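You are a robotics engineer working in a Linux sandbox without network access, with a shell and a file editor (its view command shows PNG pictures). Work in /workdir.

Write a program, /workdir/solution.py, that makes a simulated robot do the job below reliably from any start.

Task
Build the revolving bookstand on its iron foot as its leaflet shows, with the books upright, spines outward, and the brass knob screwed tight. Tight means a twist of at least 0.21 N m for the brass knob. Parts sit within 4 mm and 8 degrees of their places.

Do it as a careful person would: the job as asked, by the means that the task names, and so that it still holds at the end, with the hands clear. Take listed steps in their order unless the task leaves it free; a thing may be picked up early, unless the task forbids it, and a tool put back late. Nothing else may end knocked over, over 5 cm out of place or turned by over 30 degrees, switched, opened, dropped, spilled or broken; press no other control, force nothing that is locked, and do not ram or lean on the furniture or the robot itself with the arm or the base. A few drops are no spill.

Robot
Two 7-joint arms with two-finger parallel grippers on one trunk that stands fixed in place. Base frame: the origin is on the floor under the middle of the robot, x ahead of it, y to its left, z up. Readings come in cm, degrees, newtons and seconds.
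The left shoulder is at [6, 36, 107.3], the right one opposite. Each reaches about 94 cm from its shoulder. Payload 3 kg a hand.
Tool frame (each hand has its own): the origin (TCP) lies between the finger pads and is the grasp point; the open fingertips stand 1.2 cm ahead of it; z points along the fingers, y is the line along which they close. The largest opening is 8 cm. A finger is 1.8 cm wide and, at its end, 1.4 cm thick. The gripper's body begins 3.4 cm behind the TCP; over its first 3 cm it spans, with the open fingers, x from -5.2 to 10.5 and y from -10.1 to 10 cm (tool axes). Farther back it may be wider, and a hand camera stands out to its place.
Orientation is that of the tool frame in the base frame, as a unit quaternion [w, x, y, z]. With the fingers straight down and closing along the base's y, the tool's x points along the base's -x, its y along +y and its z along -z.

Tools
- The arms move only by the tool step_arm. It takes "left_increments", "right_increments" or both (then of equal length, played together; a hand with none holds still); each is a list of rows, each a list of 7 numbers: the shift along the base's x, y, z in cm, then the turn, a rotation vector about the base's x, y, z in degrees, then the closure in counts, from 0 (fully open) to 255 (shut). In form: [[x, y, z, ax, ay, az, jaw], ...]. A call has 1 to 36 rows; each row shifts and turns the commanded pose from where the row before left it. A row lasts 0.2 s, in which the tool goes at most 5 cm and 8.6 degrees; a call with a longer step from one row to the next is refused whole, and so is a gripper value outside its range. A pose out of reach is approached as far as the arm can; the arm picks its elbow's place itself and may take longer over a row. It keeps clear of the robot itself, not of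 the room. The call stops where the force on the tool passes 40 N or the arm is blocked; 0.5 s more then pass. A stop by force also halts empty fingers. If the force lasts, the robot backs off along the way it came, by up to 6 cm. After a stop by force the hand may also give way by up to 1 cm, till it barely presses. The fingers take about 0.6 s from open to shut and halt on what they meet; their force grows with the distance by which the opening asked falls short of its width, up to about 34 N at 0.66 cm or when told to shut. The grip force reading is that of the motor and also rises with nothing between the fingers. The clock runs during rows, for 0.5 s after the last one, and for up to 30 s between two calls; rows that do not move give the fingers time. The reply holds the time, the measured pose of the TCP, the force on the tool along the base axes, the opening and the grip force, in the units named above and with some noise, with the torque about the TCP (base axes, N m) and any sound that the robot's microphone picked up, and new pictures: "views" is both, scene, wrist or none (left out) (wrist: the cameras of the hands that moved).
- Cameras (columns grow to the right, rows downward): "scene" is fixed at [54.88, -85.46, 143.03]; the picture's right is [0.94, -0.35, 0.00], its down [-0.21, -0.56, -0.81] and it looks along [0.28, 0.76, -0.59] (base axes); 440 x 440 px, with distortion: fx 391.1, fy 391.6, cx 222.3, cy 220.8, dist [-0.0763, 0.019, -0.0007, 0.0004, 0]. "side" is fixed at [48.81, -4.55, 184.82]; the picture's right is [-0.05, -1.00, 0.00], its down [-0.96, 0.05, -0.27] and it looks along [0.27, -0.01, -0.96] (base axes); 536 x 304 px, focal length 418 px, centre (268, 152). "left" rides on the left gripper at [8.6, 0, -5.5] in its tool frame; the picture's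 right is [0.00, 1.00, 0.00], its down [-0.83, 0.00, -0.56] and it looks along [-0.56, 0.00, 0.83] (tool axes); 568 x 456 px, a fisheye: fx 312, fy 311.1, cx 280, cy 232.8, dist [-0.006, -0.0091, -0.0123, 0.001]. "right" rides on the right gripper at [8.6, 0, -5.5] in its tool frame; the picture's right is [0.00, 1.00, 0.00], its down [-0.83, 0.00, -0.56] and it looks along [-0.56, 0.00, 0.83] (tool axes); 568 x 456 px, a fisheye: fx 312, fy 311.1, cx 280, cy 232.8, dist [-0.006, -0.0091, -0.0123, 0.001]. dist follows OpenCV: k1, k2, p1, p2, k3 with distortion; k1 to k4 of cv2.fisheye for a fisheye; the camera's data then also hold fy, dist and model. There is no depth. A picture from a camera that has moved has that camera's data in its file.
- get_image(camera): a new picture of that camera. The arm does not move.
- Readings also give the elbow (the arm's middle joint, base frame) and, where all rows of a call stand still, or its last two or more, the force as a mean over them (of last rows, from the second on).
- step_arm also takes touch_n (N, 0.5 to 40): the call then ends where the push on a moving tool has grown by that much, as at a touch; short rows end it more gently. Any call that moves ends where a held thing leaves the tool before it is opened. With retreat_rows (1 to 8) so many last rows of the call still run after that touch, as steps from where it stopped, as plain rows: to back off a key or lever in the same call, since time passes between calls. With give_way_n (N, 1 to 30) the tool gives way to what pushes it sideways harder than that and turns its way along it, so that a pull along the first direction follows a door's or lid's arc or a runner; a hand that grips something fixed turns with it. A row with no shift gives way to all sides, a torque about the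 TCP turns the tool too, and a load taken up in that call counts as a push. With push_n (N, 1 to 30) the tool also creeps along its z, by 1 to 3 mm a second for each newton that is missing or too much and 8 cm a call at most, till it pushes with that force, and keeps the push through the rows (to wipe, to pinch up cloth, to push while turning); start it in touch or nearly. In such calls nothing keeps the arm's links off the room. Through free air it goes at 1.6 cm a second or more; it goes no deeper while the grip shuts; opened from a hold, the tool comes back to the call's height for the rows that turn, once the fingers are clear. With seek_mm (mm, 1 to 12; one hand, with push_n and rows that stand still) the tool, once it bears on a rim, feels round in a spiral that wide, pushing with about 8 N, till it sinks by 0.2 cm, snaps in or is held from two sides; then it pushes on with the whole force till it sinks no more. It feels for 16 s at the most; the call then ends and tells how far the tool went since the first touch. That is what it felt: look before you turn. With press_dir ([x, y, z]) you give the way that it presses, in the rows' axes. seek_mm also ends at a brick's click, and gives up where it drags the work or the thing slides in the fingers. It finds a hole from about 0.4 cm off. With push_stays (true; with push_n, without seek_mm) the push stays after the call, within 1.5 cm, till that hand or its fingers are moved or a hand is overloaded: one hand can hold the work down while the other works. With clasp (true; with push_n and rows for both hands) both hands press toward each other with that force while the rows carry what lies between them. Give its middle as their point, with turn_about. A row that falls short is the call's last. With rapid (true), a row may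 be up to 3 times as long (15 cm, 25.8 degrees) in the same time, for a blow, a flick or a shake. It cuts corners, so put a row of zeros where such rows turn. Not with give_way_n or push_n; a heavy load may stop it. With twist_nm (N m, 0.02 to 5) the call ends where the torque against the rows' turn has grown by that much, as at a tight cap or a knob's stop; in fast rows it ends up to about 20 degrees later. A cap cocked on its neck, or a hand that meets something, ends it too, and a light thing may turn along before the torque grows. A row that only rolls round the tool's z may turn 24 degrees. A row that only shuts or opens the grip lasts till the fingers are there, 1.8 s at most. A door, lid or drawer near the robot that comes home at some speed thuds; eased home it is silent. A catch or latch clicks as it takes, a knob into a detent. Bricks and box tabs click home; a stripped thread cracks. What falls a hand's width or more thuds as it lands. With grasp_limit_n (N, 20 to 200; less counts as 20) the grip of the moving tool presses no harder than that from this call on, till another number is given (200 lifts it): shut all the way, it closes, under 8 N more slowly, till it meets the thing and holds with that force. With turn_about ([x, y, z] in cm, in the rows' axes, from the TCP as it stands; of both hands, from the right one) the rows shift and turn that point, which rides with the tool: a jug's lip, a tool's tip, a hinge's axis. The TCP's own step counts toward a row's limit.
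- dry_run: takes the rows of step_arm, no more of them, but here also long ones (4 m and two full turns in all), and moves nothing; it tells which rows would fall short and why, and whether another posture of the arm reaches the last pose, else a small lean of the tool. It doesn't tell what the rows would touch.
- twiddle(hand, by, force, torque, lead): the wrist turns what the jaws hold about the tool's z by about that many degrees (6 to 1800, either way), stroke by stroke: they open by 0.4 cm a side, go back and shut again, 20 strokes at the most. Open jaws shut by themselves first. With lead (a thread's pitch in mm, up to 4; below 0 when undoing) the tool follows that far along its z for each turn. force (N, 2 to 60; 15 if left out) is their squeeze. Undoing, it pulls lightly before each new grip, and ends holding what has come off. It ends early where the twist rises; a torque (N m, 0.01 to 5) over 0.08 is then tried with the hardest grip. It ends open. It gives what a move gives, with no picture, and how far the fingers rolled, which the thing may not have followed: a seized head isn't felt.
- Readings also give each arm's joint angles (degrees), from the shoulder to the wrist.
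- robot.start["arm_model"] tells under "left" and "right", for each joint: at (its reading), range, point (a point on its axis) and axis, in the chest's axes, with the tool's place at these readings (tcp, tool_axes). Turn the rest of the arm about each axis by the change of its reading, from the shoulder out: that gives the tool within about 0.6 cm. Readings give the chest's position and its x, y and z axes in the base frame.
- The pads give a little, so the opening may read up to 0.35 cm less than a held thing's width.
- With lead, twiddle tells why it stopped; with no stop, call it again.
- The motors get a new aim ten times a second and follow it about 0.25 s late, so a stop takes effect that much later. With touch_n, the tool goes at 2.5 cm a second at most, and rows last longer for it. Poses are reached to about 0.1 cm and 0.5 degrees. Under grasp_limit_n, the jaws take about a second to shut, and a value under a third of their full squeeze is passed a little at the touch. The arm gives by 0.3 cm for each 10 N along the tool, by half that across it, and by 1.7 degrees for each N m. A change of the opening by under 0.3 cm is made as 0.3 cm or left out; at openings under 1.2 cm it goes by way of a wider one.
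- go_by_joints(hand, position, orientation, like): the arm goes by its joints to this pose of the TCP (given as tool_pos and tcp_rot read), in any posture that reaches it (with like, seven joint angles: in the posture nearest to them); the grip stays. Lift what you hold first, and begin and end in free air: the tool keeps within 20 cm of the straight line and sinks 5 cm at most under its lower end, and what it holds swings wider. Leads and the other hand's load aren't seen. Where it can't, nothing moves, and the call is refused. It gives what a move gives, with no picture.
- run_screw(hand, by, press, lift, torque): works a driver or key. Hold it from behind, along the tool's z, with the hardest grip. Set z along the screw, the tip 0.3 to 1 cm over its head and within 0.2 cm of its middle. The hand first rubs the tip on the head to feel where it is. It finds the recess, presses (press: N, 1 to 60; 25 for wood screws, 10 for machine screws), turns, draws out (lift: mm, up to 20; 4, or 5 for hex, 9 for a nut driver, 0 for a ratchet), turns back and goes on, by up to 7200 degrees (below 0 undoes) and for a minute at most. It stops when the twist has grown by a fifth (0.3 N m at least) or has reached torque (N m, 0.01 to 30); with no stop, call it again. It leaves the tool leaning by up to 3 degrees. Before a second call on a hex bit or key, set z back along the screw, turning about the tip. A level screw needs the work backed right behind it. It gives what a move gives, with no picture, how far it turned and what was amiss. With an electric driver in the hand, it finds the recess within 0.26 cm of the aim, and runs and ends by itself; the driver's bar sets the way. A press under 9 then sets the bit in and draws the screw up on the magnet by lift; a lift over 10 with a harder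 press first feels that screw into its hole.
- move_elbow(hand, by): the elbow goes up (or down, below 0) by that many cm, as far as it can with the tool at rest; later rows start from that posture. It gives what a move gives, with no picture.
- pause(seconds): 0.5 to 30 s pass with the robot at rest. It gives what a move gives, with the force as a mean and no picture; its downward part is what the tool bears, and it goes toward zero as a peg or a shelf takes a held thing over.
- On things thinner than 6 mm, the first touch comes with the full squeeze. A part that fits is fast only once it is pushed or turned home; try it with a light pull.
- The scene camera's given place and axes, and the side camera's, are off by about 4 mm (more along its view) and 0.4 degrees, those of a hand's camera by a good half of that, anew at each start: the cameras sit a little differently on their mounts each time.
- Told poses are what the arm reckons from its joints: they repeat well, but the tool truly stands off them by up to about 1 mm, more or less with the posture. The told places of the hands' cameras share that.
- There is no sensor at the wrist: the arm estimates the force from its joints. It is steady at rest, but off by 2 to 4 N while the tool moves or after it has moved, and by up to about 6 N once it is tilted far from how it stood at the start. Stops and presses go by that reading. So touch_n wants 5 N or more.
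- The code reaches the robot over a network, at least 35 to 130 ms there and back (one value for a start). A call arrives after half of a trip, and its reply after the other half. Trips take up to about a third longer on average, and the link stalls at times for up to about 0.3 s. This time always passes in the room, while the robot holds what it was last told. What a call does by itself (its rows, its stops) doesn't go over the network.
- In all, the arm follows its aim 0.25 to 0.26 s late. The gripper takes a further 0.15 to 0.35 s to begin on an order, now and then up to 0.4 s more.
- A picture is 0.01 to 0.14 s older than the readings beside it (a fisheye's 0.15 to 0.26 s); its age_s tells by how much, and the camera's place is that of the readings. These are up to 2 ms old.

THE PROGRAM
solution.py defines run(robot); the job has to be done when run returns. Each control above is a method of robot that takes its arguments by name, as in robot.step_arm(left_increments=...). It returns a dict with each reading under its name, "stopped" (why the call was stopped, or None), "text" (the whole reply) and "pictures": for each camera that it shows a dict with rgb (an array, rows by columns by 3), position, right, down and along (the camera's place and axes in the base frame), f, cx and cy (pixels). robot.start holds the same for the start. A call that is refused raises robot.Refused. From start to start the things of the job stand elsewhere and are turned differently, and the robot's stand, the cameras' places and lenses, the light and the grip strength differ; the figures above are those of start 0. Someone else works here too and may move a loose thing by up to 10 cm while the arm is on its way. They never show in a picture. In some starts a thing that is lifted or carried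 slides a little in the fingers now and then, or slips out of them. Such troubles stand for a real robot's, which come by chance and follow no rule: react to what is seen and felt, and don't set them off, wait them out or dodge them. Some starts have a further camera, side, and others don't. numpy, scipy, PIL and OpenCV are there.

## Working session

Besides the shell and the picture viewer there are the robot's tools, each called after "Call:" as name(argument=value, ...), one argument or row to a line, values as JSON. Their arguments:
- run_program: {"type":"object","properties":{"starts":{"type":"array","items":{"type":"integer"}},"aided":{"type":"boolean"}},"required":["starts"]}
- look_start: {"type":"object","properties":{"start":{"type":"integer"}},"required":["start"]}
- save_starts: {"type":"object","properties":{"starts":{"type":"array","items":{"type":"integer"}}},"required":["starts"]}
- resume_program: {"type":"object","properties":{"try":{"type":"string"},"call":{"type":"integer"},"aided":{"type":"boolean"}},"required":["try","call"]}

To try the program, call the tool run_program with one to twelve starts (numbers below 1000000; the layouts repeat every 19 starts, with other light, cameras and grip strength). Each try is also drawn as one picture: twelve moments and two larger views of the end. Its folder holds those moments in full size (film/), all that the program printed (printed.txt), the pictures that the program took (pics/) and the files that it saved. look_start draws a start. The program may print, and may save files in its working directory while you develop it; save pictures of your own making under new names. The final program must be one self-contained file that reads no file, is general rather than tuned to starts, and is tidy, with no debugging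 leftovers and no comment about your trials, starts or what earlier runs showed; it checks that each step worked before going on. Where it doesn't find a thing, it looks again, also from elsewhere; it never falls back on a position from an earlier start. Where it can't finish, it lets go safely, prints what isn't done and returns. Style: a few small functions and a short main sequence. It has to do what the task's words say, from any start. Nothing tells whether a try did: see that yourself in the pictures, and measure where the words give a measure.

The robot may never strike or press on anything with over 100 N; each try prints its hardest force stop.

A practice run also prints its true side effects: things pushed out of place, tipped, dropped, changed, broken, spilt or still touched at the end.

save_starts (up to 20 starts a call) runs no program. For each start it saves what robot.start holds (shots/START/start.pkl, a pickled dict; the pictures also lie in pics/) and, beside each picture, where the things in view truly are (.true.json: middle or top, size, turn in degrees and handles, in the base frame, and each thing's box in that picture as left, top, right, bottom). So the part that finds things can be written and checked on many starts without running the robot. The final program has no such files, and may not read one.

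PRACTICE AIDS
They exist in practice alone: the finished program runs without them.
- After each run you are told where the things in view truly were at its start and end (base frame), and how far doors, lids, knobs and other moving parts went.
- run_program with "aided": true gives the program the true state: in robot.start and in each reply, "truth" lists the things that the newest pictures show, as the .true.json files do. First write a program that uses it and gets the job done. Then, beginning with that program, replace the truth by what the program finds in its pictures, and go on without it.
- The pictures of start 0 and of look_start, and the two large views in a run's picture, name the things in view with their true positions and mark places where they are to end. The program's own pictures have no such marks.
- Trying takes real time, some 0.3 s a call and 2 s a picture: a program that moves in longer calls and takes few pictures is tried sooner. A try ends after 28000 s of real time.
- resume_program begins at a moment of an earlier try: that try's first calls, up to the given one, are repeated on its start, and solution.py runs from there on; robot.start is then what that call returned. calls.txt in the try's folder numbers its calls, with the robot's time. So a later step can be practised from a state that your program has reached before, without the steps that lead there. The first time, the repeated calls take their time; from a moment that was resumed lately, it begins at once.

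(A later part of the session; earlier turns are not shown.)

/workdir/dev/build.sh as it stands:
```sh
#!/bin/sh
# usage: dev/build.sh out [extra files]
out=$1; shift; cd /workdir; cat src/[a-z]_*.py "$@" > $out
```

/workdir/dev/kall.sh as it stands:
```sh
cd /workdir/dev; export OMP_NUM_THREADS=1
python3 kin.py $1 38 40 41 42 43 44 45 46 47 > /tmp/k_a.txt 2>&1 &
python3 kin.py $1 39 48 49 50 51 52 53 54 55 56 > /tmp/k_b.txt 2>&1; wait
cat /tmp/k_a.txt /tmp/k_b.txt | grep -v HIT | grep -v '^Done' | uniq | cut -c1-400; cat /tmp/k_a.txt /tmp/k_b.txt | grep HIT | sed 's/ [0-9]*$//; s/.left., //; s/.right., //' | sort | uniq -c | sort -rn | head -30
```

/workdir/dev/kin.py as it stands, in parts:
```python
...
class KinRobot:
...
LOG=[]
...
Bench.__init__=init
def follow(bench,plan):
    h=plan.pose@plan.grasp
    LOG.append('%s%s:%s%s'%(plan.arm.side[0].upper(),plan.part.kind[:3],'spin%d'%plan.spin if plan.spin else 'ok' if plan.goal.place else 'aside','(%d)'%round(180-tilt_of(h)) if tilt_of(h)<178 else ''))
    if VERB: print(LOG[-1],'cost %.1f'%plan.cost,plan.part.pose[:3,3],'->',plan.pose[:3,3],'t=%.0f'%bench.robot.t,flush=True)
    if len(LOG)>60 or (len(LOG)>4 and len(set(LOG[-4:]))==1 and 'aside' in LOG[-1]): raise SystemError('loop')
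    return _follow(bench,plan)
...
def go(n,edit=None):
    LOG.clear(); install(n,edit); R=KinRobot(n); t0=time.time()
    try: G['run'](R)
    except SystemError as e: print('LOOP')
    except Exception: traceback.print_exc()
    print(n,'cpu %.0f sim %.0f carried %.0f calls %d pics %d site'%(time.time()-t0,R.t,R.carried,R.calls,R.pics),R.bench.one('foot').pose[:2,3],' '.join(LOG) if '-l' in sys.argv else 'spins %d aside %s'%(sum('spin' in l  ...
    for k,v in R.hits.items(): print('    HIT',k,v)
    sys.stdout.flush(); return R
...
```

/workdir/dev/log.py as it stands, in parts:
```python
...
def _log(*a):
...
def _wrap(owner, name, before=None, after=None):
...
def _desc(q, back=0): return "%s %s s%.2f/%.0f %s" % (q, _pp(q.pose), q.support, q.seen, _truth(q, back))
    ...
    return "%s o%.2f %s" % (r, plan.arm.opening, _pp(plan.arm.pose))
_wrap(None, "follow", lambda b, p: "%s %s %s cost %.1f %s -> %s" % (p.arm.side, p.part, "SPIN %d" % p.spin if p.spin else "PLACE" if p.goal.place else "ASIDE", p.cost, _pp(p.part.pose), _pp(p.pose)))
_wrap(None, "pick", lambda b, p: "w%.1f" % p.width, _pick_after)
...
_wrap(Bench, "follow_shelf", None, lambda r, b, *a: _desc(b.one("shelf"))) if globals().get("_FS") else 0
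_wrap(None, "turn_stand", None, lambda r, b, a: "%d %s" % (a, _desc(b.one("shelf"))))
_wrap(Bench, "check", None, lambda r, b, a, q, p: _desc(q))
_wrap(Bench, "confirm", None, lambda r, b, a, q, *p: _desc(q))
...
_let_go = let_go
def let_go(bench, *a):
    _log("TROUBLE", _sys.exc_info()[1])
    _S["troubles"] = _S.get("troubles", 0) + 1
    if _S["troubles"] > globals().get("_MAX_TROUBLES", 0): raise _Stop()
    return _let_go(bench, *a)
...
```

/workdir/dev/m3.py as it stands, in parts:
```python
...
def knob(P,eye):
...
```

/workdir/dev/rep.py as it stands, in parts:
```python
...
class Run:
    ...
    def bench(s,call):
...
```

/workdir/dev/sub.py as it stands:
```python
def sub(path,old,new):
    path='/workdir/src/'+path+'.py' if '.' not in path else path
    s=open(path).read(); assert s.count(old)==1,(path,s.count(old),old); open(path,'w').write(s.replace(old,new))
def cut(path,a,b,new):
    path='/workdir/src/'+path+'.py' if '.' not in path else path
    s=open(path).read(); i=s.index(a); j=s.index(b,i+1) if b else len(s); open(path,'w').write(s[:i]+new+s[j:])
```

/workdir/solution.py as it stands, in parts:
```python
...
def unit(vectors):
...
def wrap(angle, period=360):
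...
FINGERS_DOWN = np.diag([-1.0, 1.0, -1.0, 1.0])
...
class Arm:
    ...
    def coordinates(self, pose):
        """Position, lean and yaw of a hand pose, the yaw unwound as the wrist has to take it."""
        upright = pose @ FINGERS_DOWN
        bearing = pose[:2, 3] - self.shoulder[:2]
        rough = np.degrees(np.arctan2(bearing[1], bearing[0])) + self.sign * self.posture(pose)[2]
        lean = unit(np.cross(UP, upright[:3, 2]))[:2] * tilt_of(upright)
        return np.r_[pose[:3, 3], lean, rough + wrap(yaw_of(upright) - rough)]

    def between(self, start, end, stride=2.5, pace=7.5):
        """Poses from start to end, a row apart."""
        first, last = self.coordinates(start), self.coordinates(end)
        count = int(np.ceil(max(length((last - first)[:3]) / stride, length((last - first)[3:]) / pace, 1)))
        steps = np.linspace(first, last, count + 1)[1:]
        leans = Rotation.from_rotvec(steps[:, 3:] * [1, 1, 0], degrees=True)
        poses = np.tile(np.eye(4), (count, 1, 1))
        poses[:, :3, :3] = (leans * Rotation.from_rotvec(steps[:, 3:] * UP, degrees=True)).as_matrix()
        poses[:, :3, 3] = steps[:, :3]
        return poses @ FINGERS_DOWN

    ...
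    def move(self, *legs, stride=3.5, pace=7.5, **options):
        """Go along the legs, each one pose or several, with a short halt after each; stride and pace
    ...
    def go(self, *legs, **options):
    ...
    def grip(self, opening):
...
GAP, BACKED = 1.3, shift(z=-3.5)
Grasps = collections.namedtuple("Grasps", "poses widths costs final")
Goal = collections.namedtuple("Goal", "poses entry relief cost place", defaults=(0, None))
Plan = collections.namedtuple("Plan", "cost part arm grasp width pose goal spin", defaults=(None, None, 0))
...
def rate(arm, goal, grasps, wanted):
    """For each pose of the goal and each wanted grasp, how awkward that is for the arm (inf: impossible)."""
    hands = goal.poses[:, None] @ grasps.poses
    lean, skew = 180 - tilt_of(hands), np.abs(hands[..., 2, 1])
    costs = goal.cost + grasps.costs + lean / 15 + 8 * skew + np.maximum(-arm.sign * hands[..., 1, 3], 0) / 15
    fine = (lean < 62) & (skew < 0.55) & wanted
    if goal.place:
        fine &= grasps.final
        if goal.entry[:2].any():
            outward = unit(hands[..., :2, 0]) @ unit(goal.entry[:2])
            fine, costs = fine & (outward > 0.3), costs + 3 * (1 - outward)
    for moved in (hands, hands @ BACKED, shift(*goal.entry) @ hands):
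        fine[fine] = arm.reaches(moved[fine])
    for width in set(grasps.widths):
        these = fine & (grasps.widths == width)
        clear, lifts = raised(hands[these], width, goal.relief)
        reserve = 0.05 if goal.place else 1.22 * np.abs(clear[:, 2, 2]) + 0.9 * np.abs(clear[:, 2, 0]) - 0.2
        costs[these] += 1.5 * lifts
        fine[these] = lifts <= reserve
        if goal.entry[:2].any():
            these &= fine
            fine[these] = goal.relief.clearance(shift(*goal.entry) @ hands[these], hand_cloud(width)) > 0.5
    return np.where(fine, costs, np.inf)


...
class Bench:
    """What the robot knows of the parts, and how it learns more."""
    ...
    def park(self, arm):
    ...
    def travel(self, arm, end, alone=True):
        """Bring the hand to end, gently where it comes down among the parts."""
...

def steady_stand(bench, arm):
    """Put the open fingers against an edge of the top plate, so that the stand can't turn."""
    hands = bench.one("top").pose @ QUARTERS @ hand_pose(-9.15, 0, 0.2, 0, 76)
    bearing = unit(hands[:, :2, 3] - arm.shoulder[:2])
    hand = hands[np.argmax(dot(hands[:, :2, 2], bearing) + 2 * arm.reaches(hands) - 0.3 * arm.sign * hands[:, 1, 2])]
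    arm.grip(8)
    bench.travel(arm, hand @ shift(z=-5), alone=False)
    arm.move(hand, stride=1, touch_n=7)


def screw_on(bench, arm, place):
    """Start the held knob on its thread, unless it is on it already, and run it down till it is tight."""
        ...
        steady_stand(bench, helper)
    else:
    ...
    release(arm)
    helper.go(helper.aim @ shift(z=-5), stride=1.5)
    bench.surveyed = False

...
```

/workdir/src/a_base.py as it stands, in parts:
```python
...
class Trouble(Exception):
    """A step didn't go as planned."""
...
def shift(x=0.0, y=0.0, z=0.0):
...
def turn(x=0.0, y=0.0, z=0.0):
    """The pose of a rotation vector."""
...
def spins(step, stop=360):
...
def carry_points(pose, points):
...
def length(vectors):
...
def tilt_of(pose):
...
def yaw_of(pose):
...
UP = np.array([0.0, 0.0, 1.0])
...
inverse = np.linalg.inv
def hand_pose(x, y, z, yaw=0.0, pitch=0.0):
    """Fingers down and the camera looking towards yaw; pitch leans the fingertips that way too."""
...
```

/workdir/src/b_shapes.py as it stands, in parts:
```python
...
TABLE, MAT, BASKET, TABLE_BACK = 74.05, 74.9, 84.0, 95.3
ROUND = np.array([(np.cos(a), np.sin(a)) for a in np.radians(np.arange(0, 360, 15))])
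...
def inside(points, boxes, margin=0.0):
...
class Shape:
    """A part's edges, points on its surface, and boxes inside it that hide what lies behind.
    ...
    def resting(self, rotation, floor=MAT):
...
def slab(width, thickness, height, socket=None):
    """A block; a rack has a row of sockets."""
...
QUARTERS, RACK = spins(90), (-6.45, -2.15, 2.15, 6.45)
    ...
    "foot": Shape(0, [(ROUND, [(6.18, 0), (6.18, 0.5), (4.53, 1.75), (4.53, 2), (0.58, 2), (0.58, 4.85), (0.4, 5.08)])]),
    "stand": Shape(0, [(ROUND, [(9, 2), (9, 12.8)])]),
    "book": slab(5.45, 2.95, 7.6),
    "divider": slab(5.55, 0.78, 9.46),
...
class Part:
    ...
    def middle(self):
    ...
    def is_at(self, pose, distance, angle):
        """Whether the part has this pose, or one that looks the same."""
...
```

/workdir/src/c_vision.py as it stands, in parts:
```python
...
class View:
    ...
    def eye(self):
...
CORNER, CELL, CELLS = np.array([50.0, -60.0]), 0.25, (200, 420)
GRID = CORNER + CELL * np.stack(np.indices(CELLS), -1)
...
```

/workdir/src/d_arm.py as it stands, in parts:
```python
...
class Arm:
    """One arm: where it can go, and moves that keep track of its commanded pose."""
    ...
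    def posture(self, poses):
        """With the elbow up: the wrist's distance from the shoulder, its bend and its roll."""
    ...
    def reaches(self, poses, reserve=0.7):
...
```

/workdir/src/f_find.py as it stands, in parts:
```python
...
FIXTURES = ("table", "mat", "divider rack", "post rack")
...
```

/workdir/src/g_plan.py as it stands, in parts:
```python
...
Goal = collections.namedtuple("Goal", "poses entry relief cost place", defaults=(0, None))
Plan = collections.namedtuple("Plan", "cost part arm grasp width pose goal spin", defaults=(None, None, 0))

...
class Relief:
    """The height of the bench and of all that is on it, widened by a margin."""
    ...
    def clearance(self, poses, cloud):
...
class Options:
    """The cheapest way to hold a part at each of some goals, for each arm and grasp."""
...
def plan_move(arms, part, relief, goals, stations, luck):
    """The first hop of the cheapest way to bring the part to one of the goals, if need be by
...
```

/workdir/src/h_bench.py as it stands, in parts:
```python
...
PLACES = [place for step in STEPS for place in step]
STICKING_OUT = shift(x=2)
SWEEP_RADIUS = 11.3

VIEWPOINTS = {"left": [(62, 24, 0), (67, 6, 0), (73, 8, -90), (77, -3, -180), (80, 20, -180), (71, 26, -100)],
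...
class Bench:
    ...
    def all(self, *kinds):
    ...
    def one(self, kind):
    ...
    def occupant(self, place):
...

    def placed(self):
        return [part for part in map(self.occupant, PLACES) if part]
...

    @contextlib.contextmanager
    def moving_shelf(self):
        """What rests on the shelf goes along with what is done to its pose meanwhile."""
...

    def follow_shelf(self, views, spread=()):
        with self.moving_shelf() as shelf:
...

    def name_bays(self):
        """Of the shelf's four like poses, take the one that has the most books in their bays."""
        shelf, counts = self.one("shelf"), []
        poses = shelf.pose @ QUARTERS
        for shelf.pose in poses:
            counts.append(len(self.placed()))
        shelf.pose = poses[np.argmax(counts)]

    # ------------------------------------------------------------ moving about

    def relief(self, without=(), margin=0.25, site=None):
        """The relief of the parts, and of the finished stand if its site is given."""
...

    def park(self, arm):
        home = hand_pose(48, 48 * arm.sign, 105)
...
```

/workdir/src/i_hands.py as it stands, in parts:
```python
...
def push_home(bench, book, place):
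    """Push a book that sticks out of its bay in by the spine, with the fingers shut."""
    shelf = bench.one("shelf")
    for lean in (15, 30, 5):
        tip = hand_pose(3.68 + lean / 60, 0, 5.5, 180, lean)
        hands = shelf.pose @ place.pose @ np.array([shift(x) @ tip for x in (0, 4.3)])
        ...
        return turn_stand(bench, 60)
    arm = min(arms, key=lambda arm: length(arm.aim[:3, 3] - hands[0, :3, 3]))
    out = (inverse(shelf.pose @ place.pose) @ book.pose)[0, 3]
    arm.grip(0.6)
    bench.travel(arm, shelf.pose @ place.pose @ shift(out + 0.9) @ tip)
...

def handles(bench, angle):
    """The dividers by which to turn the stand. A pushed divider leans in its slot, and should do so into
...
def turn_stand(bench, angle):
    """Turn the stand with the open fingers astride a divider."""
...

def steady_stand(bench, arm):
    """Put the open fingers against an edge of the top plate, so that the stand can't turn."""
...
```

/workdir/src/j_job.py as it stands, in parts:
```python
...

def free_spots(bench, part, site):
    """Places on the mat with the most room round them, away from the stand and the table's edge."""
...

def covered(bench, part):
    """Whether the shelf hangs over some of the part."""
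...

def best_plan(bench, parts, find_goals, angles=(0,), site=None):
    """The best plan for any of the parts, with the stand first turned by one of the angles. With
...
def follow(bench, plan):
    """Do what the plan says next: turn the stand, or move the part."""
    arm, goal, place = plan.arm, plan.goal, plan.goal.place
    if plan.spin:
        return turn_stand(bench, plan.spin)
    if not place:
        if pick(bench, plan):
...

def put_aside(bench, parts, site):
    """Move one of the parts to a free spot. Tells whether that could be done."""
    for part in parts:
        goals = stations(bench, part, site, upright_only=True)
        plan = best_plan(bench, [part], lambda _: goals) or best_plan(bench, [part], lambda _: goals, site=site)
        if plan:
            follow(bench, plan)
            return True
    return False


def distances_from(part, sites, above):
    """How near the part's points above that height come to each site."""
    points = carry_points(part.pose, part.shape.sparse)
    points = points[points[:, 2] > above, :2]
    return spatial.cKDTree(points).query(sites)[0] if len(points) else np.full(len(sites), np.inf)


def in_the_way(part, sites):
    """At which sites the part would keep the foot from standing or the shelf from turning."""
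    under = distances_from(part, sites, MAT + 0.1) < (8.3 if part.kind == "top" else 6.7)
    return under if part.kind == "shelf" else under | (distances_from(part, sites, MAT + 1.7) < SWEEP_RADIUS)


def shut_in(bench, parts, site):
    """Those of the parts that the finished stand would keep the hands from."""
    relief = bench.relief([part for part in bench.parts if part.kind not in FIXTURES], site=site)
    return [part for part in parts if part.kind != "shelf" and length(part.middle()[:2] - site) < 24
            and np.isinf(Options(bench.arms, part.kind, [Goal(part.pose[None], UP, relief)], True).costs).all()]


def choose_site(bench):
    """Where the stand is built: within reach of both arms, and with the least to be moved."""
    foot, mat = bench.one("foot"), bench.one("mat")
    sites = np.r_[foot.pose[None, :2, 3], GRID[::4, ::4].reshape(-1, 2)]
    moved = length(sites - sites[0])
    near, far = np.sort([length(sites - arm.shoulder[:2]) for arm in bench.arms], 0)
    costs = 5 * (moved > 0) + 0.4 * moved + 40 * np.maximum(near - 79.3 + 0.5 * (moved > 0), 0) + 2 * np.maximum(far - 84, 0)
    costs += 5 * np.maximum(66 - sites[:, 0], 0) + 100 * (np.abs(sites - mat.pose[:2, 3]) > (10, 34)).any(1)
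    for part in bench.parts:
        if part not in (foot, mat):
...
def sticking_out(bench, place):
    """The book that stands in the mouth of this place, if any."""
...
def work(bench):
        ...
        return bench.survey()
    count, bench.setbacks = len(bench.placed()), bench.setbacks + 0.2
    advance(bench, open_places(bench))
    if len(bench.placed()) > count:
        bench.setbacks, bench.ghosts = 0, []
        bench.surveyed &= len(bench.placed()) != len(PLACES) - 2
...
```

```bash
cd /workdir/dev && cat > /tmp/e1.py <<'EOF'
from sub import *
sub('b_shapes','''    "stand": Shape(0, [(ROUND, [(9, 2), (9, 12.8)])]),
''','''    "stand": slab(16.8, 16.8, 10.8),
    "mouth": slab(7.8, 5.6, 1),
''')
sub('g_plan','''"cost part arm grasp width pose goal spin", defaults=(None, None, 0))''','''"cost part arm grasp width pose goal")''')
sub('h_bench','''STICKING_OUT = shift(x=2)
SWEEP_RADIUS = 11.3
''','''BOOK_PLACES = [place for place in PLACES if place.kind == "book"]
STICKING_OUT = shift(x=2)
''')
cut('h_bench','''    @contextlib.contextmanager
    def turned(''','''    def follow_shelf''','')
sub('h_bench','''    def placed(self):''','''    def sticking_out(self, place):
        """The book that stands part way in this place, if any."""
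        pose = self.one("shelf").pose @ place.pose
        return next((book for book in self.all("book") for out in np.arange(0.3, 3.1, 0.2)
                     if book.colour == place.colour and book.is_at(pose @ shift(out), 0.45, 10)), None)

    def placed(self):''')
cut('h_bench','''    def name_bays(self):''','''    # ------------------------------------------------------------ moving about''','''    def name_bays(self):
        """Of the shelf's four like poses, take the one that has the most books in their bays, or the easiest."""
        shelf = self.one("shelf")
        poses = shelf.pose @ QUARTERS
        worth = -0.1 * detours(self, poses)
        for index, shelf.pose in enumerate(poses):
            worth[index] += sum(bool(self.occupant(place) or self.sticking_out(place)) for place in BOOK_PLACES)
        shelf.pose = poses[worth.argmax()]

''')
cut('h_bench','''    def relief(self, without''','''    def park''','''    def relief(self, without=(), margin=0.25, reserved=()):
        return Relief([part for part in [*self.parts, *reserved] if part not in without], margin)

''')
cut('i_hands','def handles(bench','def steady_stand','')
cut('i_hands','''    for lean in (15, 30, 5):''','''    arm = min(arms, key''','''    for lean in (15, 10, 5):
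        tip = hand_pose(3.68 + lean / 60, 0, 5.5, 180, lean)
        hands = shelf.pose @ place.pose @ np.array([shift(x) @ tip for x in (0, out + 0.9)])
        arms = [arm for arm in bench.arms if arm.reaches(hands, 0.5).all()]
        if arms:
            break
    else:
        raise Trouble(f"the {book} is out of reach")
''')
sub('i_hands','''    out = (inverse(shelf.pose @ place.pose) @ book.pose)[0, 3]
''','')
sub('i_hands','''    shelf = bench.one("shelf")
    for lean in''','''    shelf = bench.one("shelf")
    out = (inverse(shelf.pose @ place.pose) @ book.pose)[0, 3]
    for lean in''')
cut('j_job','def free_spots','def covered','''def room_for(site, places=()):
    """Stand-ins for the finished stand, its shelf at the site, and for the way into these books' places."""
    return [Part("stand", site), *(Part("mouth", site @ place.pose @ shift(6.9, 0.2)) for place in places)]


def in_the_way(part, sites, places=()):
    """At which sites the part would be in the way of the stand, or of the books that go to these places."""
    points = carry_points(inverse(sites) @ part.pose, part.shape.sparse)
    if part.kind == "shelf":
        return (length(points[..., :2]) < 6.7).any(-1)
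    blocks = (np.abs(points[..., :2]) < 8.4).all(-1)
    for mouth in room_for(np.eye(4), places)[1:]:
        blocks |= inside(carry_points(inverse(mouth.pose), points), mouth.shape.cores)
    return blocks.any(-1)


def serves(arm, sites, place, reserve=0.7):
    """At which sites the arm can slide a book into this place and push it home."""
    hands = np.array([hand_pose(9.6, 0.7, 7.3, 193), hand_pose(9.6, 0, 11, 180), hand_pose(6.8, 0, 5.5, 180, 5)])
    return arm.reaches(sites[:, None] @ place.pose @ hands, reserve).all(1)


def detours(bench, sites):
    """For each site, how many books would have to be put down on their way to the stand."""
    count = np.zeros(len(sites))
    for book in bench.all("book"):
        index = [place.colour for place in BOOK_PLACES].index(book.colour)
        direct = np.any([arm.reaches(hand_pose(*book.middle() + 3.5 * UP), 3) & serves(arm, sites, BOOK_PLACES[index])
                         for arm in bench.arms], 0)
        count += ~direct + 0.7 * in_the_way(book, sites, BOOK_PLACES[:index])
    return count


def choose_site(bench):
    """Where the shelf is to be: with every bay in an arm's reach, and the least to be moved for it."""
    foot, mat = bench.one("foot"), bench.one("mat")
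    spots = [foot.pose[:2, 3], *itertools.product(np.arange(66, 72, 0.5), range(-24, 25))]
    sites = np.vstack([shift(*spot, MAT + 2) @ spins(3, 90) for spot in spots])
    reserves = 0.9 + 0.5 * (sites[:, :2, 3] != spots[0]).any(1, keepdims=True)
    sites = sites[np.all([np.any([serves(arm, sites, place, reserves) for arm in bench.arms], 0) for place in BOOK_PLACES], 0)]
    moved = length(sites[:, :2, 3] - spots[0])
    costs = 12 * (moved > 0) + 0.2 * moved + 2 * np.maximum(68 - sites[:, 0, 3], 0)
    costs += 100 * (np.abs(sites - mat.pose)[:, :2, 3] > (10, 34)).any(1)
    costs += 6 * np.min([detours(bench, sites @ quarter) for quarter in QUARTERS], 0)
    for part in bench.all("knob", "top", "shelf", "divider rack", "post rack"):
        costs += {"knob": 5, "top": 15, "shelf": 30}.get(part.kind, 100) * in_the_way(part, sites, BOOK_PLACES)
    return sites[costs.argmin()]


def free_spots(bench, part, reserved):
    """Places on the mat with the most room round them, away from the table's edge."""
    others = bench.relief([part], 0.25, reserved).heights
    free = (np.abs(others - MAT) < 0.2) & (GRID[..., 0] > 57.5)
    room, spots = np.minimum(CELL * ndimage.distance_transform_edt(free), 7.5), []
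    worth = np.where(room > 3, room - 0.04 * length(GRID - part.pose[:2, 3]) - 0.1 * np.abs(GRID[..., 0] - 68), -np.inf)
    while len(spots) < 6 and np.isfinite(worth).any():
        spots.append(GRID[np.unravel_index(worth.argmax(), CELLS)])
        worth[length(GRID - spots[-1]) < 6] = -np.inf
    return spots


def stations(bench, part, site, places=(), upright_only=False):
    """Goals on free spots of the mat, clear of the way to these places: one for each way the part can rest there."""
    shape, relief, roomy = part.shape, bench.relief([part], 0.25, room_for(site)), bench.relief([part], 1)
    sides = [] if part.kind == "post" else [np.eye(4)]
    if part.kind == "post" or (not upright_only and tilt_of(part.pose) > 20):
        sides += {"book": [turn(x=90), turn(x=-90), turn(y=90), turn(y=-90)], "divider": [turn(x=90)],
                  "post": [turn(x=90)], "knob": [turn(x=90)]}.get(part.kind, [])
    goals = []
    for spot, side, yaw in itertools.product(free_spots(bench, part, room_for(site, places)), sides, spins(30)):
        pose = shape.resting(yaw @ side)
        pose[:2, 3] = spot - pose[:2, 2] * shape.height / 2
        if roomy.clearance(pose[None], shape.sparse) > -0.15 and not in_the_way(Part(part.kind, pose), site, places):
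            goals.append(Goal(pose[None], 1.2 * UP, relief, 0.05 * length(spot - part.pose[:2, 3])))
    return goals


def seats(bench, places, part):
    """Goals for bringing the part to one of the places."""
    base, kind, relief, goals = bench.base(places[0]), part.kind, bench.relief([part]), []
    for place in places:
        pose = base.pose @ place.pose @ (STICKING_OUT if kind == "book" else np.eye(4))
        goals.append(Goal(pose[None], np.round(pose[:3, :3] @ place.entry, 1), relief, 0, place))
    return goals


''')
cut('j_job','def best_plan','def follow(','''def best_plan(bench, parts, find_goals, site=None):
    """The best plan for any of the parts. With the stand's site given, it goes by way of stations if it must."""
    for indirect in (False, True)[:1 + (site is not None)]:
        plans = [plan_move(bench.arms, part, bench.relief([part]), goals, stations(bench, part, site) if indirect else [], bench.luck)
                 for part, goals in zip(parts, map(find_goals, parts)) if goals]
        if any(plans):
            return min(filter(None, plans), key=lambda plan: plan.cost)
    return None


''')
sub('j_job','''    """Do what the plan says next: turn the stand, or move the part."""''','''    """Take the part to a station or to its place."""''')
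sub('j_job','''    if plan.spin:
        return turn_stand(bench, plan.spin)
''','')
cut('j_job','def put_aside','def let_go','''def put_aside(bench, parts, site):
    """Move one of the parts to a free spot. Tells whether that could be done."""
    places = [place for place in BOOK_PLACES if not bench.occupant(place)]
    for part in parts:
        plan = best_plan(bench, [part], lambda part: stations(bench, part, site, places, upright_only=True), site)
        if plan:
            follow(bench, plan)
            return True
    return False


def shut_in(bench, parts, site):
    """Those of the parts that the finished stand would keep the hands from."""
    relief = bench.relief([part for part in bench.parts if part.kind not in FIXTURES], 0.25, room_for(site))
    return [part for part in parts if part.kind != "shelf" and length(part.middle() - site[:3, 3]) < 24
            and np.isinf(Options(bench.arms, part.kind, [Goal(part.pose[None], UP, relief)], True).costs).all()]


def advance(bench, places):
    """Do the next thing that brings a part to one of these places."""
    kind, colour, foot = places[0].kind, places[0].colour, bench.one("foot")
    if kind == "book" and bench.sticking_out(places[0]):
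        return push_home(bench, bench.sticking_out(places[0]), places[0])
    site = choose_site(bench) if kind == "shelf" else bench.one("shelf").pose
    placed = bench.placed()
    for place in filter(bench.occupant, PLACES[1:-2]):
        bench.occupant(place).pose = bench.base(place).pose @ place.pose
    loose = [part for part in bench.parts if part.kind not in (*FIXTURES, "foot") and part not in placed]
    parts = [part for part in loose if (part.kind, part.colour) == (kind, colour)]
    if not parts:
        raise Trouble(f"can't find a {colour or 'loose'} {kind}")
    strays = [part for part in loose if in_the_way(part, site, places * (kind == "book"))] + shut_in(bench, loose, site)
    if put_aside(bench, [part for part in strays if part not in parts], site):
        return
    if kind == "shelf" and length((site - foot.pose)[:2, 3]) > 0:
        plan = best_plan(bench, [foot], lambda _: [Goal(shift(z=-2) @ site[None], 1.2 * UP, bench.relief([foot]))])
    else:
        foot.pose = shift(z=-2) @ site
        plan = best_plan(bench, [part for part in parts if part in strays] or parts, functools.partial(seats, bench, places), site)
    if plan:
        return follow(bench, plan)
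    neighbours = sorted((part for part in loose if part not in parts and part.kind == "book"),
                        key=lambda part: length(part.middle() - parts[0].middle()))
    bench.setbacks += 1
    if not put_aside(bench, [part for part in neighbours if length(part.middle() - parts[0].middle()) < 14], site):
        raise Trouble(f"no way to take the {parts[0]} to its place")


''')
sub('j_job','''    count, bench.setbacks = len(bench.placed()), bench.setbacks + 0.2
''','''    count, bench.setbacks = len(bench.placed()), bench.setbacks + 0.2
    if count:
        bench.name_bays()
''')
sub('/workdir/dev/kin.py',"""'spin%d'%plan.spin if plan.spin else ""","")
sub('/workdir/dev/kin.py',"""R.bench.one('foot').pose[:2,3],' '.join(LOG) if '-l' in sys.argv else 'spins %d aside %s'%(sum('spin' in l for l in LOG),[l[:4] for l in LOG if 'aside' in l]))""","""R.bench.one('foot').pose[:2,3],round(yaw_of(R.bench.one('shelf').pose)),' '.join(LOG) if '-l' in sys.argv else 'aside %s'%' '.join(l[:4]+str(sum('ok' in m for m in LOG[:i])) for i,l in enumerate(LOG) if 'aside' in l))""")
sub('/workdir/dev/log.py',''' "SPIN %d" % p.spin if p.spin else''','')
sub('/workdir/dev/log.py','''_wrap(None, "turn_stand", None, lambda r, b, a: "%d %s" % (a, _desc(b.one("shelf"))))
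''','')
EOF
PYTHONPATH=$PYTHONPATH:. python3 /tmp/e1.py && head -20 off.py && (OMP_NUM_THREADS=1 timeout 550 python3 kin.py -v 38 > /tmp/a.txt 2>&1 & OMP_NUM_THREADS=1 timeout 550 python3 kin.py 39 40 41 | cut -c1-300 | tail -30; wait; cut -c1-200 /tmp/a.txt | tail -50)
```

```text
"""offline helpers"""
import sys,os,glob,json,pickle,subprocess,time
sys.path.insert(0,'/workdir/dev')
subprocess.run(['/workdir/dev/build.sh','/tmp/lib_%d.py'%os.getpid()]); exec(compile(open('/tmp/lib_%d.py'%os.getpid()).read(),'/tmp/lib_%d.py'%os.getpid(),'exec'))
from cam import loadpic
from mont import mont
np.set_printoptions(precision=2,suppress=True,linewidth=160)
class FakeRobot:
    start=pickle.load(open('/workdir/shots/0/start.pkl','rb'))
def _camtool():
    p=FakeRobot.start['pictures']['left']; a=Arm(FakeRobot,'left'); return inverse(a.pose)@View(p,a).told
CAMTOOL=_camtool()
def loadviews(files,opening=8,arms=None):
    arms=arms or {s:Arm(FakeRobot,s) for s in('left','right')}; V=[]
    for f in files:
        a=arms['left' if 'left' in os.path.basename(f) else 'right']; p=loadpic(f); a.opening=opening
        v=View(p,a); v.hand=v.told@inverse(CAMTOOL); v.file=f; V.append(v)
    return V,arms
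def survey_files(n): return [f for f in sorted(glob.glob(f'/workdir/runs/0[12][90]_start{38+n%19}/pics/*.png')) if '/000_' not in f]
def truth(n):
no way to take the divider to its place
no way to take the divider to its place
no way to take the divider to its place
no way to take the divider to its place
no way to take the divider to its place
no way to take the divider to its place
Not in place: divider, post, post, post, post, blue book, blue book, red book, red book, green book, green book, yellow book, yellow book, top, knob
39 cpu 81 sim 519 carried 67 calls 207 pics 113 site [69. -5.] -27 aside Rboo0 Lboo0 Rkno0 Rfoo0
Done.
40 cpu 75 sim 1145 carried 272 calls 461 pics 175 site [ 67.5 -14. ] -165 aside Rfoo0 Ldiv3 Ldiv4 Rboo9 Rboo10 Rboo14 Rboo16 Lkno18
    HIT ('carry>travel', 'left', 'unreachable', 'bend') 9
    HIT ('pick>travel>park', 'left', 'unreachable', 'bend') 8
Done.
41 cpu 86 sim 1089 carried 262 calls 436 pics 167 site [ 68. -16.] -78 aside Rboo0 Rfoo0 Ldiv3 Ldiv4 Rboo11 Lboo12
Rboo:aside cost 0.2 [ 72.38 -23.74  74.87] -> [ 76.25 -26.75  74.9 ] t=72
Rfoo:aside cost 0.0 [74.12 -4.19 74.87] -> [ 68.  -16.   74.9] t=91
Lshe:ok(15) cost 3.1 [81.03 15.03 74.83] -> [ 68.  -16.   76.9] t=116
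Ldiv:ok cost 0.8 [82.09 29.54 75.07] -> [ 66.   -11.85  77.3 ] t=169
Ldiv:ok cost 1.2 [77.8  29.54 75.06] -> [ 63.85 -18.    77.3 ] t=204
Ldiv:aside cost 12.6 [73.51 29.53 75.05] -> [71.5   9.75 74.9 ] t=231
Rdiv:ok cost 0.7 [71.5   9.75 74.9 ] -> [ 70.   -20.15  77.3 ] t=253
Ldiv:aside(15) cost 17.1 [86.41 29.56 75.07] -> [74.    4.25 74.9 ] t=290
Rdiv:ok cost 0.3 [74.    4.25 74.9 ] -> [ 72.15 -14.    77.3 ] t=316
Rpos:ok cost 0.0 [ 73.51 -42.06  75.38] -> [ 60.17 -10.92  77.4 ] t=349
Rpos:ok cost 0.0 [ 82.15 -42.07  75.39] -> [ 75.83 -21.08  77.4 ] t=376
Rpos:ok cost 0.1 [ 77.77 -42.21  75.3 ] -> [ 62.92 -23.83  77.4 ] t=402
Rpos:ok(15) cost 2.1 [ 86.45 -42.04  75.39] -> [73.08 -8.17 77.4 ] t=433
Rboo:ok cost 0.0 [ 76.25 -26.75  74.9 ] -> [ 61.48 -16.33  78.3 ] t=465
Lboo:ok cost 0.9 [69.   25.95 74.93] -> [ 60.81 -13.19  78.3 ] t=515
Rboo:ok cost 0.0 [ 60.64 -32.83  74.9 ] -> [67.67 -9.48 78.3 ] t=558
Rboo:ok cost 0.7 [59.97 12.17 74.9 ] -> [70.81 -8.81 78.3 ] t=616
Rboo:ok cost 0.0 [57.72  1.36 74.88] -> [ 74.52 -15.67  78.3 ] t=676
Rboo:ok cost 0.0 [ 65.12 -41.65  74.87] -> [ 75.19 -18.81  78.3 ] t=728
Rboo:ok cost 0.1 [ 70.32 -32.36  74.9 ] -> [ 68.33 -22.52  78.3 ] t=776
Lboo:aside cost 14.7 [57.57 -6.18 74.85] -> [68.    0.75 74.9 ] t=823
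Rboo:ok cost 0.1 [68.    0.75 74.9 ] -> [ 65.19 -23.19  78.3 ] t=855
Rtop:ok(15) cost 2.0 [ 87.96 -28.73  74.79] -> [ 68.  -16.   86.9] t=977
Rkno:ok cost 1.5 [ 55.8  -27.72  74.3 ] -> [ 68.   -16.    89.07] t=1009
Done.
38 cpu 81 sim 1131 carried 259 calls 445 pics 171 site [ 68. -16.] 102 aside Rboo0 Rfoo0 Ldiv3 Ldiv4 Lboo16
    HIT ('pick>travel', 'right', 'unreachable', 'bend') 5
    HIT ('screw_on>carry>travel', 'right', 'unreachable', 'bend') 6
```

```bash
cd /workdir/dev && cat > /tmp/e1.py <<'EOF'
from sub import *
sub('j_job','''itertools.product(np.arange(66, 72, 0.5), range(-24, 25))]''','''itertools.product(np.arange(66, 70, 0.5), range(-5, 6))]''')
sub('j_job','''    costs += 100 * (np.abs(sites - mat.pose)[:, :2, 3] > (10, 34)).any(1)
''','''    costs += 100 * ((np.abs(sites[:, 1, 3]) > 6) | (sites[:, 0, 3] < mat.pose[0, 3] - 10))
''')
EOF
PYTHONPATH=$PYTHONPATH:. python3 /tmp/e1.py && (OMP_NUM_THREADS=1 timeout 550 python3 kin.py -v 39 > /tmp/a.txt 2>&1 & OMP_NUM_THREADS=1 timeout 550 python3 kin.py -r 38 40 | cut -c1-300 | tail -30; wait; cut -c1-200 /tmp/a.txt | uniq | tail -40); python3 - <<'EOF'
import pickle
for n in range(38,57):
    L=pickle.load(open(f'/workdir/dev/lay/{n}.pkl','rb'))
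    print(n,*['%s(%.1f %.1f)'%(kind,*max((p for k,p,c,m in L if k==kind),key=lambda p:p[0,3])[:2,3]) for kind in('divider','post')],end='; ')
EOF
```

```text
    ['Lboo:ok'] slide_in left [ 59.25 -15.66  85.6 ] yaw 70 lean 0 [ 65.4  55.  113.6]
    ['Rkno:ok'] pick>travel right [ 57.67 -23.08  81.94] yaw 141 lean 10 [  41.6   12.5 -121.7]
    ['Rkno:ok'] screw_on>carry>travel right [ 56.91 -29.26  77.45] yaw 192 lean 12 [  43.     6.1 -137.4]
    ['Rkno:ok'] screw_on>steady_stand>travel left [51.22 30.4  99.14] yaw -146 lean 29 [  30.7   13.6 -176. ]
    ['Rkno:ok'] tour>park left [54.49 12.49 92.29] yaw 263 lean 58 [ 40.9  22.9 111.2]
Done.
38 cpu 52 sim 1126 carried 254 calls 440 pics 171 site [69. -5.] -27 aside Rboo0 Rfoo0 Ldiv4 Rboo10 Lboo14
    HIT ('slide_in', 'left', 'unreachable', 'roll') 15
    HIT ('pick>travel', 'right', 'unreachable', 'bend') 6
    HIT ('screw_on>carry>travel', 'right', 'unreachable', 'bend') 4
    HIT ('screw_on>steady_stand>travel', 'left', 'unreachable', 'bend') 59
    HIT ('screw_on>steady_stand>travel', 'left', 'unreachable', 'bend', 'roll') 1
    HIT ('screw_on>steady_stand>travel', 'left', 'unreachable', 'roll') 6
    HIT ('tour>park', 'left', 'unreachable', 'roll') 7
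    HIT ('tour>park', 'left', 'unreachable', 'bend') 60
    ['Lboo:ok'] slide_in left [ 57.55 -14.79  85.6 ] yaw 70 lean 0 [ 63.6  52.1 114.6]
    ['Rkno:ok'] screw_on>steady_stand>travel left [51.36 29.51 98.62] yaw -160 lean 31 [  31.7   14.4 -201.3]
    ['Rkno:ok'] tour>park left [56.02  3.94 89.01] yaw 259 lean 74 [ 41.8  48.7 112.4]
Done.
40 cpu 53 sim 1124 carried 261 calls 441 pics 167 site [68. -5.] 147 aside Lboo0 Lboo0 Rfoo0 Ldiv4 Rboo14 Rboo16
    HIT ('slide_in', 'left', 'unreachable', 'roll') 10
    HIT ('screw_on>steady_stand>travel', 'left', 'unreachable', 'roll') 8
    HIT ('screw_on>steady_stand>travel', 'left', 'unreachable', 'bend', 'roll') 3
    HIT ('screw_on>steady_stand>travel', 'left', 'unreachable', 'bend') 53
    HIT ('tour>park', 'left', 'unreachable', 'roll') 7
    HIT ('tour>park', 'left', 'unreachable', 'bend') 56
    HIT ('tour>park', 'left', 'unreachable', 'bend', 'roll') 1
Rboo:aside cost 0.9 [65.49 -6.96 74.89] -> [ 71.25 -24.75  74.9 ] t=51
Lboo:aside cost 0.6 [67.12  4.03 74.82] -> [68.75 14.75 74.9 ] t=71
Rkno:aside cost 1.6 [ 67.42 -12.93  74.86] -> [ 79.25 -37.    74.9 ] t=96
Rfoo:aside(15) cost 2.1 [80.87 -5.09 74.89] -> [69.  -5.  74.9] t=127
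Lshe:ok(15) cost 2.8 [82.94 13.73 74.76] -> [69.  -5.  76.9] t=151
Ldiv:ok cost 0.0 [75.61 28.36 75.04] -> [70.06 -0.52 77.3 ] t=199
Ldiv:ok cost 0.3 [84.19 28.29 75.05] -> [64.52 -3.94 77.3 ] t=226
Ldiv:ok cost 0.6 [79.92 28.32 75.05] -> [67.94 -9.48 77.3 ] t=250
no way to take the divider to its place
Not in place: divider, post, post, post, post, blue book, blue book, red book, red book, green book, green book, yellow book, yellow book, top, knob
39 cpu 30 sim 519 carried 67 calls 207 pics 113 site [69. -5.] -27 aside Rboo0 Lboo0 Rkno0 Rfoo0
38 divider(86.4 29.6) post(86.4 -42.0); 39 divider(88.5 28.2) post(87.5 -43.4); 40 divider(87.5 23.4) post(86.8 -48.1); 41 divider(86.4 29.5) post(86.4 -42.0); 42 divider(87.8 23.1) post(86.2 -48.4); 43 divider(86.9 28.3) post(86.6 -43.1); 44 divider(88.0 34.0) post(87.4 -37.5); 45 divider(86.3 29.4) post(86.3 -42.0); 46 divider(85.6 30.0) post(86.8 -41.5); 47 divider(86.4 29.6) post(86.4 -42.0); 48 divider(84.9 35.2) post(86.0 -36.1); 49 divider(86.9 33.7) post(86.1 -37.8); 50 divider(85.4 33.4) post(84.9 -38.1); 51 divider(88.0 29.5) post(87.9 -42.1); 52 divider(86.3 29.5) post(86.3 -42.0); 53 divider(87.7 28.2) post(85.2 -43.2); 54 divider(86.5 34.5) post(86.4 -37.0); 55 divider(86.9 29.6) post(87.6 -41.8); 56 divider(86.4 29.5) post(86.4 -42.1); 
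```

```bash
cd /workdir/dev && cat > /tmp/map.py <<'EOF'
import sys
sys.argv=['x']
from kin import *
R=KinRobot(38); arms=[Arm(R,s) for s in('left','right')]
m=R.start['arm_model']['left']
for k in m: print(k,m[k])
a=arms[0]
for x,y,yaw in((74,-4,0),(74,-4,-30),(68,0,-35),(69,-5,-27)):
  for p in(60,70,76,85):
    h=shift(x,y,86.9)@turn(z=yaw)@hand_pose(-9.15,0,.2,0,p); print(x,y,yaw,p,np.round(a.posture(h),0),a.reaches(h))
EOF
OMP_NUM_THREADS=1 PYTHONPATH=$PYTHONPATH:. python3 /tmp/map.py; ls ../runs | tail -30 | tr '\n' ' '; grep -n -A12 steady_stand ../runs/033*/log.txt | cut -c1-200 | head -30; ls ../runs/033*/ | head
```

```text
at [18.41, 1.79, 5.39, 124.32, -0.34, 53.97, 23.82]
range [[-164.0, 164.0], [-99.0, 99.0], [-164.0, 164.0], [6.0, 174.0], [-164.0, 164.0], [-33.0, 179.0], [-209.0, 119.0]]
point [[6.0, 36.0, 0.0], [6.0, 36.0, 0.0], [6.94, 35.69, 31.58], [14.48, 32.36, 31.33], [47.3, 17.83, 15.36], [47.3, 17.83, 15.36], [55.33, 14.28, 4.65]]
axis [[0.0, 0.0, -1.0], [0.3159, 0.9488, 0.0], [-0.0297, 0.0099, -0.9995], [0.4036, 0.9149, -0.0029], [-0.7385, 0.3277, 0.5893], [0.4068, 0.9135, 0.0019], [0.0004, -0.0023, 1.0]]
slides [False, False, False, False, False, False, False]
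tcp [55.33, 14.3, -5.35]
tool_axes [[-1.0, 0.0032, 0.0005], [0.0032, 1.0, 0.0023], [-0.0004, 0.0023, -1.0]]
74 -4 0 60 [  56.   35. -220.] False
74 -4 0 70 [  55.   46. -211.] False
74 -4 0 76 [  55.   53. -207.] False
74 -4 0 85 [  54.   64. -203.] False
74 -4 -30 60 [  56.   19. -180.] True
74 -4 -30 70 [  53.   35. -181.] True
74 -4 -30 76 [  52.   44. -180.] True
74 -4 -30 85 [  50.   58. -180.] True
68 0 -35 60 [  49.   27. -173.] True
68 0 -35 70 [  46.   42. -175.] True
68 0 -35 76 [  45.   52. -176.] True
68 0 -35 85 [  44.   66. -177.] True
69 -5 -27 60 [  52.   24. -190.] True
69 -5 -27 70 [  50.   39. -186.] True
69 -5 -27 76 [  48.   49. -185.] True
69 -5 -27 85 [  47.   63. -184.] True
022_start74 023_start19 024_start19 025_start19 026_start1 026_start19 027_start19 028_start19 029_start19 030_start19 031_start19 032_start19 033_start19 034_start77 034_start78 034_start79 034_start80 035_start77 036_start77 037_start77 038_start77 039_start77 040_start77 041_start77 042_start77 043_start77 044_start77 045_start77 046_start77 047_start77 41:1094 c78   steady_stand 
42-1105 c82   insert 
43-1105 c83      -> look_at_load s0.62/19 dhold [-0.15  0.08  0.    0.06 -1.55  0.02]
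44-1105 c83     -> sight shelf [74.14 -4.02 76.90 y86.5 t0.0] s0.67/39 T[ 0.04  0.18 -0.03] | rel [0.07 -0.02 2.16 y-105.6 t3.1]
45-1106 c85      -> look_at_load s0.66/20 dhold [-0.08  0.06  0.    0.09 -1.32  0.02]
46-1106 c85     -> sight shelf [74.10 -4.01 76.90 y86.9 t0.0] s0.65/38 T[ 0.    0.19 -0.03] | rel [-0.07 -0.02 1.82 y-106.1 t0.5]
47-1107 c86     -> steer err [-0.01 -0.01  0.02  0.14 -0.21  0.21]
48-1108 c87      * l 7 row 3 (left hand): TOUCH [74.15, -3.98, 91.63] F [1.2, 0.1, 2.2] o 2.91
49-1108 c88     -> height_over 1.22 F[1.2 0.1 2.2]
50-1110 c90      -> look_at_load s0.65/19 dhold [-0.08  0.08  0.    0.12 -0.88  0.02]
51-1110 c90     -> sight shelf [74.08 -4.04 76.90 y86.8 t0.0] s0.62/39 T[-0.02  0.16 -0.03] | rel [0.05 -0.02 1.74 y-105.5 t0.7]
52-1110 c91     -> steer err [-0.02  0.02 -0.01 -0.36 -0.01  0.09]
53-1112 c92      * l 7 row 5 (left hand): TOUCH [74.07, -4.14, 91.17] F [1.6, 0.5, 1.7] o 2.89
calls.txt
film.png
log.txt
printed.txt
solution.py
state.pkl
```

```bash
cd /workdir/dev && cat > /tmp/e1.py <<'EOF'
from sub import *
sub('g_plan','''"poses entry relief cost place", defaults=(0, None))''','''"poses entry relief cost place barred", defaults=(0, None, ()))''')
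sub('g_plan','''    fine = (lean < 62) & (skew < 0.55) & wanted
''','''    fine = (lean < 62) & (skew < 0.55) & wanted & (arm not in goal.barred)
''')
cut('j_job','def seats','def covered','''def seats(bench, places, part):
    """Goals for bringing the part to one of the places, the farthest first."""
    base, relief, goals = bench.base(places[0]), bench.relief([part]), []
    for place in places:
        pose, barred = base.pose @ place.pose, []
        if place.kind == "book":
            pose, barred = pose @ STICKING_OUT, [arm for arm in bench.arms if not serves(arm, base.pose[None], place, 0.4)]
        goals.append(Goal(pose[None], np.round(pose[:3, :3] @ place.entry, 1), relief,
                          -0.4 * length((pose - part.pose)[:2, 3]), place, barred))
    return goals


''')
cut('i_hands','def steady_stand','def screw_on','''def steady_stand(bench, arm):
    """Put a fingertip against the top plate's edge, near a corner, so that the stand can't turn with the knob."""
    hands = bench.one("top").pose @ QUARTERS @ hand_pose(-9.2, -10.5, 0.6, 0, 45)
    hand = hands[np.argmax(hands[:, :2, 2] @ (bench.one("top").pose[:3, 3] - arm.shoulder)[:2])]
    arm.grip(8)
    bench.travel(arm, hand @ BACKED, alone=False)
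    arm.move(hand, stride=0.5, touch_n=7)


''')
sub('i_hands','''helper.go(helper.aim @ shift(z=-5), stride=1.5)''','''helper.go(helper.aim @ BACKED, stride=1)''')
EOF
PYTHONPATH=$PYTHONPATH:. python3 /tmp/e1.py; cat > x2.py <<'EOF'

def dev_run(robot):
    B = Bench(robot)
    for a in B.arms: B.park(a)
    for a in B.arms:
        for x, y, yaw in ((68, 0, 55), (69, -5, 63), (68, 5, 46)):
            B.parts = [Part("top", shift(x, y, 89.9) @ turn(z=yaw))]
            try:
                steady_stand(B, a)
                r = robot.pause(seconds=0.5); _log(a.side, x, y, yaw, r[a.side + "_joint angles"], r[a.side + "_elbow"])
                B.park(a)
                r = robot.pause(seconds=0.5); _log("parked", r[a.side + "_joint angles"], r[a.side + "_elbow"])
            except Trouble as e: _log(e)
EOF
cd ..; dev/build.sh solution.py dev/log.py dev/x2.py; (sh dev/kall.sh > /tmp/kall.txt 2>&1 &)
```

```text
(no output)
```

Call:
run_program(
  starts=[77],
)

```text
start 77: the program ran to its end; ended at 82 s after 31 calls; force stops 0; side effects: none; picture: runs/048_start77/film.png
truly, at the start (base frame, cm): iron foot middle [80.8, -5.0, 77.4], turned 101.0 degrees; turning shelf middle [82.9, 13.8, 81.6], turned -89.0 degrees; divider panel middle [75.6, 28.4, 79.8], turned -91.0 degrees; divider panel middle [79.9, 28.3, 79.8], turned -91.0 degrees; divider panel middle [84.2, 28.3, 79.8], turned -91.0 degrees; divider panel middle [88.5, 28.2, 79.8], turned -91.0 degrees; corner post middle [74.6, -43.1, 80.1], turned -91.0 degrees; corner post middle [78.9, -43.2, 80.1], turned -91.0 degrees; corner post middle [83.2, -43.2, 80.1], turned -91.0 degrees; corner post middle [87.5, -43.3, 80.1], turned -91.0 degrees; red miniature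 book middle [59.6, 10.4, 78.7], turned 35.0 degrees; red miniature book middle [66.1, -33.7, 78.7], turned 90.0 degrees; blue miniature book middle [64.9, -21.5, 78.7], turned -91.0 degrees; blue miniature book middle [62.8, 21.6, 78.7], turned -156.0 degrees; yellow miniature book middle [67.1, 4.1, 78.7], turned 124.0 degrees; yellow miniature book middle [64.5, -42.1, 78.7], turned -126.0 degrees
truly, at the end (base frame, cm): iron foot middle [80.8, -5.0, 77.4], turned 101.0 degrees; turning shelf middle [82.9, 13.8, 81.6], turned -89.0 degrees; divider panel middle [75.6, 28.4, 79.8], turned -91.0 degrees; divider panel middle [79.9, 28.3, 79.8], turned -91.0 degrees; divider panel middle [84.2, 28.3, 79.8], turned -91.0 degrees; divider panel middle [88.5, 28.2, 79.8], turned -91.0 degrees; corner post middle [74.6, -43.1, 80.1], turned -91.0 degrees; corner post middle [78.9, -43.2, 80.1], turned -91.0 degrees; corner post middle [83.2, -43.2, 80.1], turned -91.0 degrees; corner post middle [87.5, -43.3, 80.1], turned -91.0 degrees; red miniature book middle [59.6, 10.4, 78.7], turned 35.0 degrees; red miniature book middle [66.1, -33.7, 78.7], turned 90.0 degrees; blue miniature book middle [64.9, -21.5, 78.7], turned -91.0 degrees; blue miniature book middle [62.8, 21.6, 78.7], turned -156.0 degrees; yellow miniature book middle [67.1, 4.1, 78.7], turned 124.0 degrees; yellow miniature book middle [64.5, -42.1, 78.7], turned -126.0 degrees
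```

```bash
cd /workdir; cut -c1-170 runs/048*/log.txt | grep -v 'steady_stand $' | head -40
```

```text
  17 c5    * l 36  row 2 (row 2: joint 2, 7 at its end (1 is at the shoulder); short by 0.1 cm and 7.0 degrees) [52.01, 3.18, 94.26] F [-0.2, -0.5, 1.2] o 8.01
  17 c5  !! steady_stand the left hand didn't get through (out of reach)
  17 c5 the left hand didn't get through (out of reach)
  19 c7    * l 32  row 3 (row 3: joint 2, 7 at its end (1 is at the shoulder); short by 0.5 cm and 7.0 degrees) [51.95, 3.08, 94.96] F [-1.1, -0.6, 1.1] o 8.01
  19 c7  !! steady_stand the left hand didn't get through (out of reach)
  19 c7 the left hand didn't get through (out of reach)
  34 c10    * l 36  row 26 (row 26: joint 5, 7 at its end (1 is at the shoulder); short by 0.1 cm and 8.0 degrees) [52.27, 4.65, 93.63] F [1.5, -0.5, 1.9] o 8.01
  34 c10  !! steady_stand the left hand didn't get through (out of reach)
  34 c10 the left hand didn't get through (out of reach)
  43 c15   * pause {'seconds': 0.5} None []
  43 c15 right 68 0 55 [9.8, 29.8, 9.7, 109.3, 80.5, 21.4, -111.0] [28.2, -30.7, 130.7]
  50 c17   * pause {'seconds': 0.5} None []
  50 c17 parked [-4.9, -18.6, -10.7, 140.5, -3.8, 57.7, -13.2] [3.52, -37.3, 139.81]
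  59 c22   * pause {'seconds': 0.5} None []
  59 c22 right 69 -5 63 [8.5, 32.4, 2.9, 104.3, 71.3, 34.5, -110.7] [29.6, -32.11, 129.59]
  66 c24   * pause {'seconds': 0.5} None []
  66 c24 parked [-1.3, -18.7, -14.0, 140.5, -5.0, 57.7, -12.1] [3.4, -37.91, 139.8]
  75 c29   * pause {'seconds': 0.5} None []
  75 c29 right 68 5 46 [23.3, 29.4, 3.4, 109.1, 96.4, 12.4, -111.8] [26.58, -26.61, 130.81]
  82 c31   * pause {'seconds': 0.5} None []
  82 c31 parked [5.3, -19.2, -20.0, 140.0, -8.0, 58.5, -9.1] [3.21, -39.1, 139.7]
  82 c31 END cpu 0 pics 0
```

```bash
cd /workdir/dev && cat > /tmp/e1.py <<'EOF'
from sub import *
cut('d_arm','''        upright = pose @ FINGERS_DOWN
''','''    def between''','''        upright, (x, y, _) = pose @ FINGERS_DOWN, pose[:3, 3] - self.shoulder
        rolled, middle = np.degrees(np.arctan2(y, x)) + self.sign * np.array([self.posture(pose)[2], np.mean(self.roll_range)])
        rough = rolled if abs(wrap(yaw_of(upright) - rolled)) < 90 else middle
        lean = unit(np.cross(UP, upright[:3, 2]))[:2] * tilt_of(upright)
        return np.r_[pose[:3, 3], lean, rough + wrap(yaw_of(upright) - rough)]

''')
EOF
PYTHONPATH=$PYTHONPATH:. python3 /tmp/e1.py; cd ..; sed -i 's/    for a in B.arms:$/    for a in B.arms[:1]:/' dev/x2.py; dev/build.sh solution.py dev/log.py dev/x2.py
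```

```text
(no output)
```

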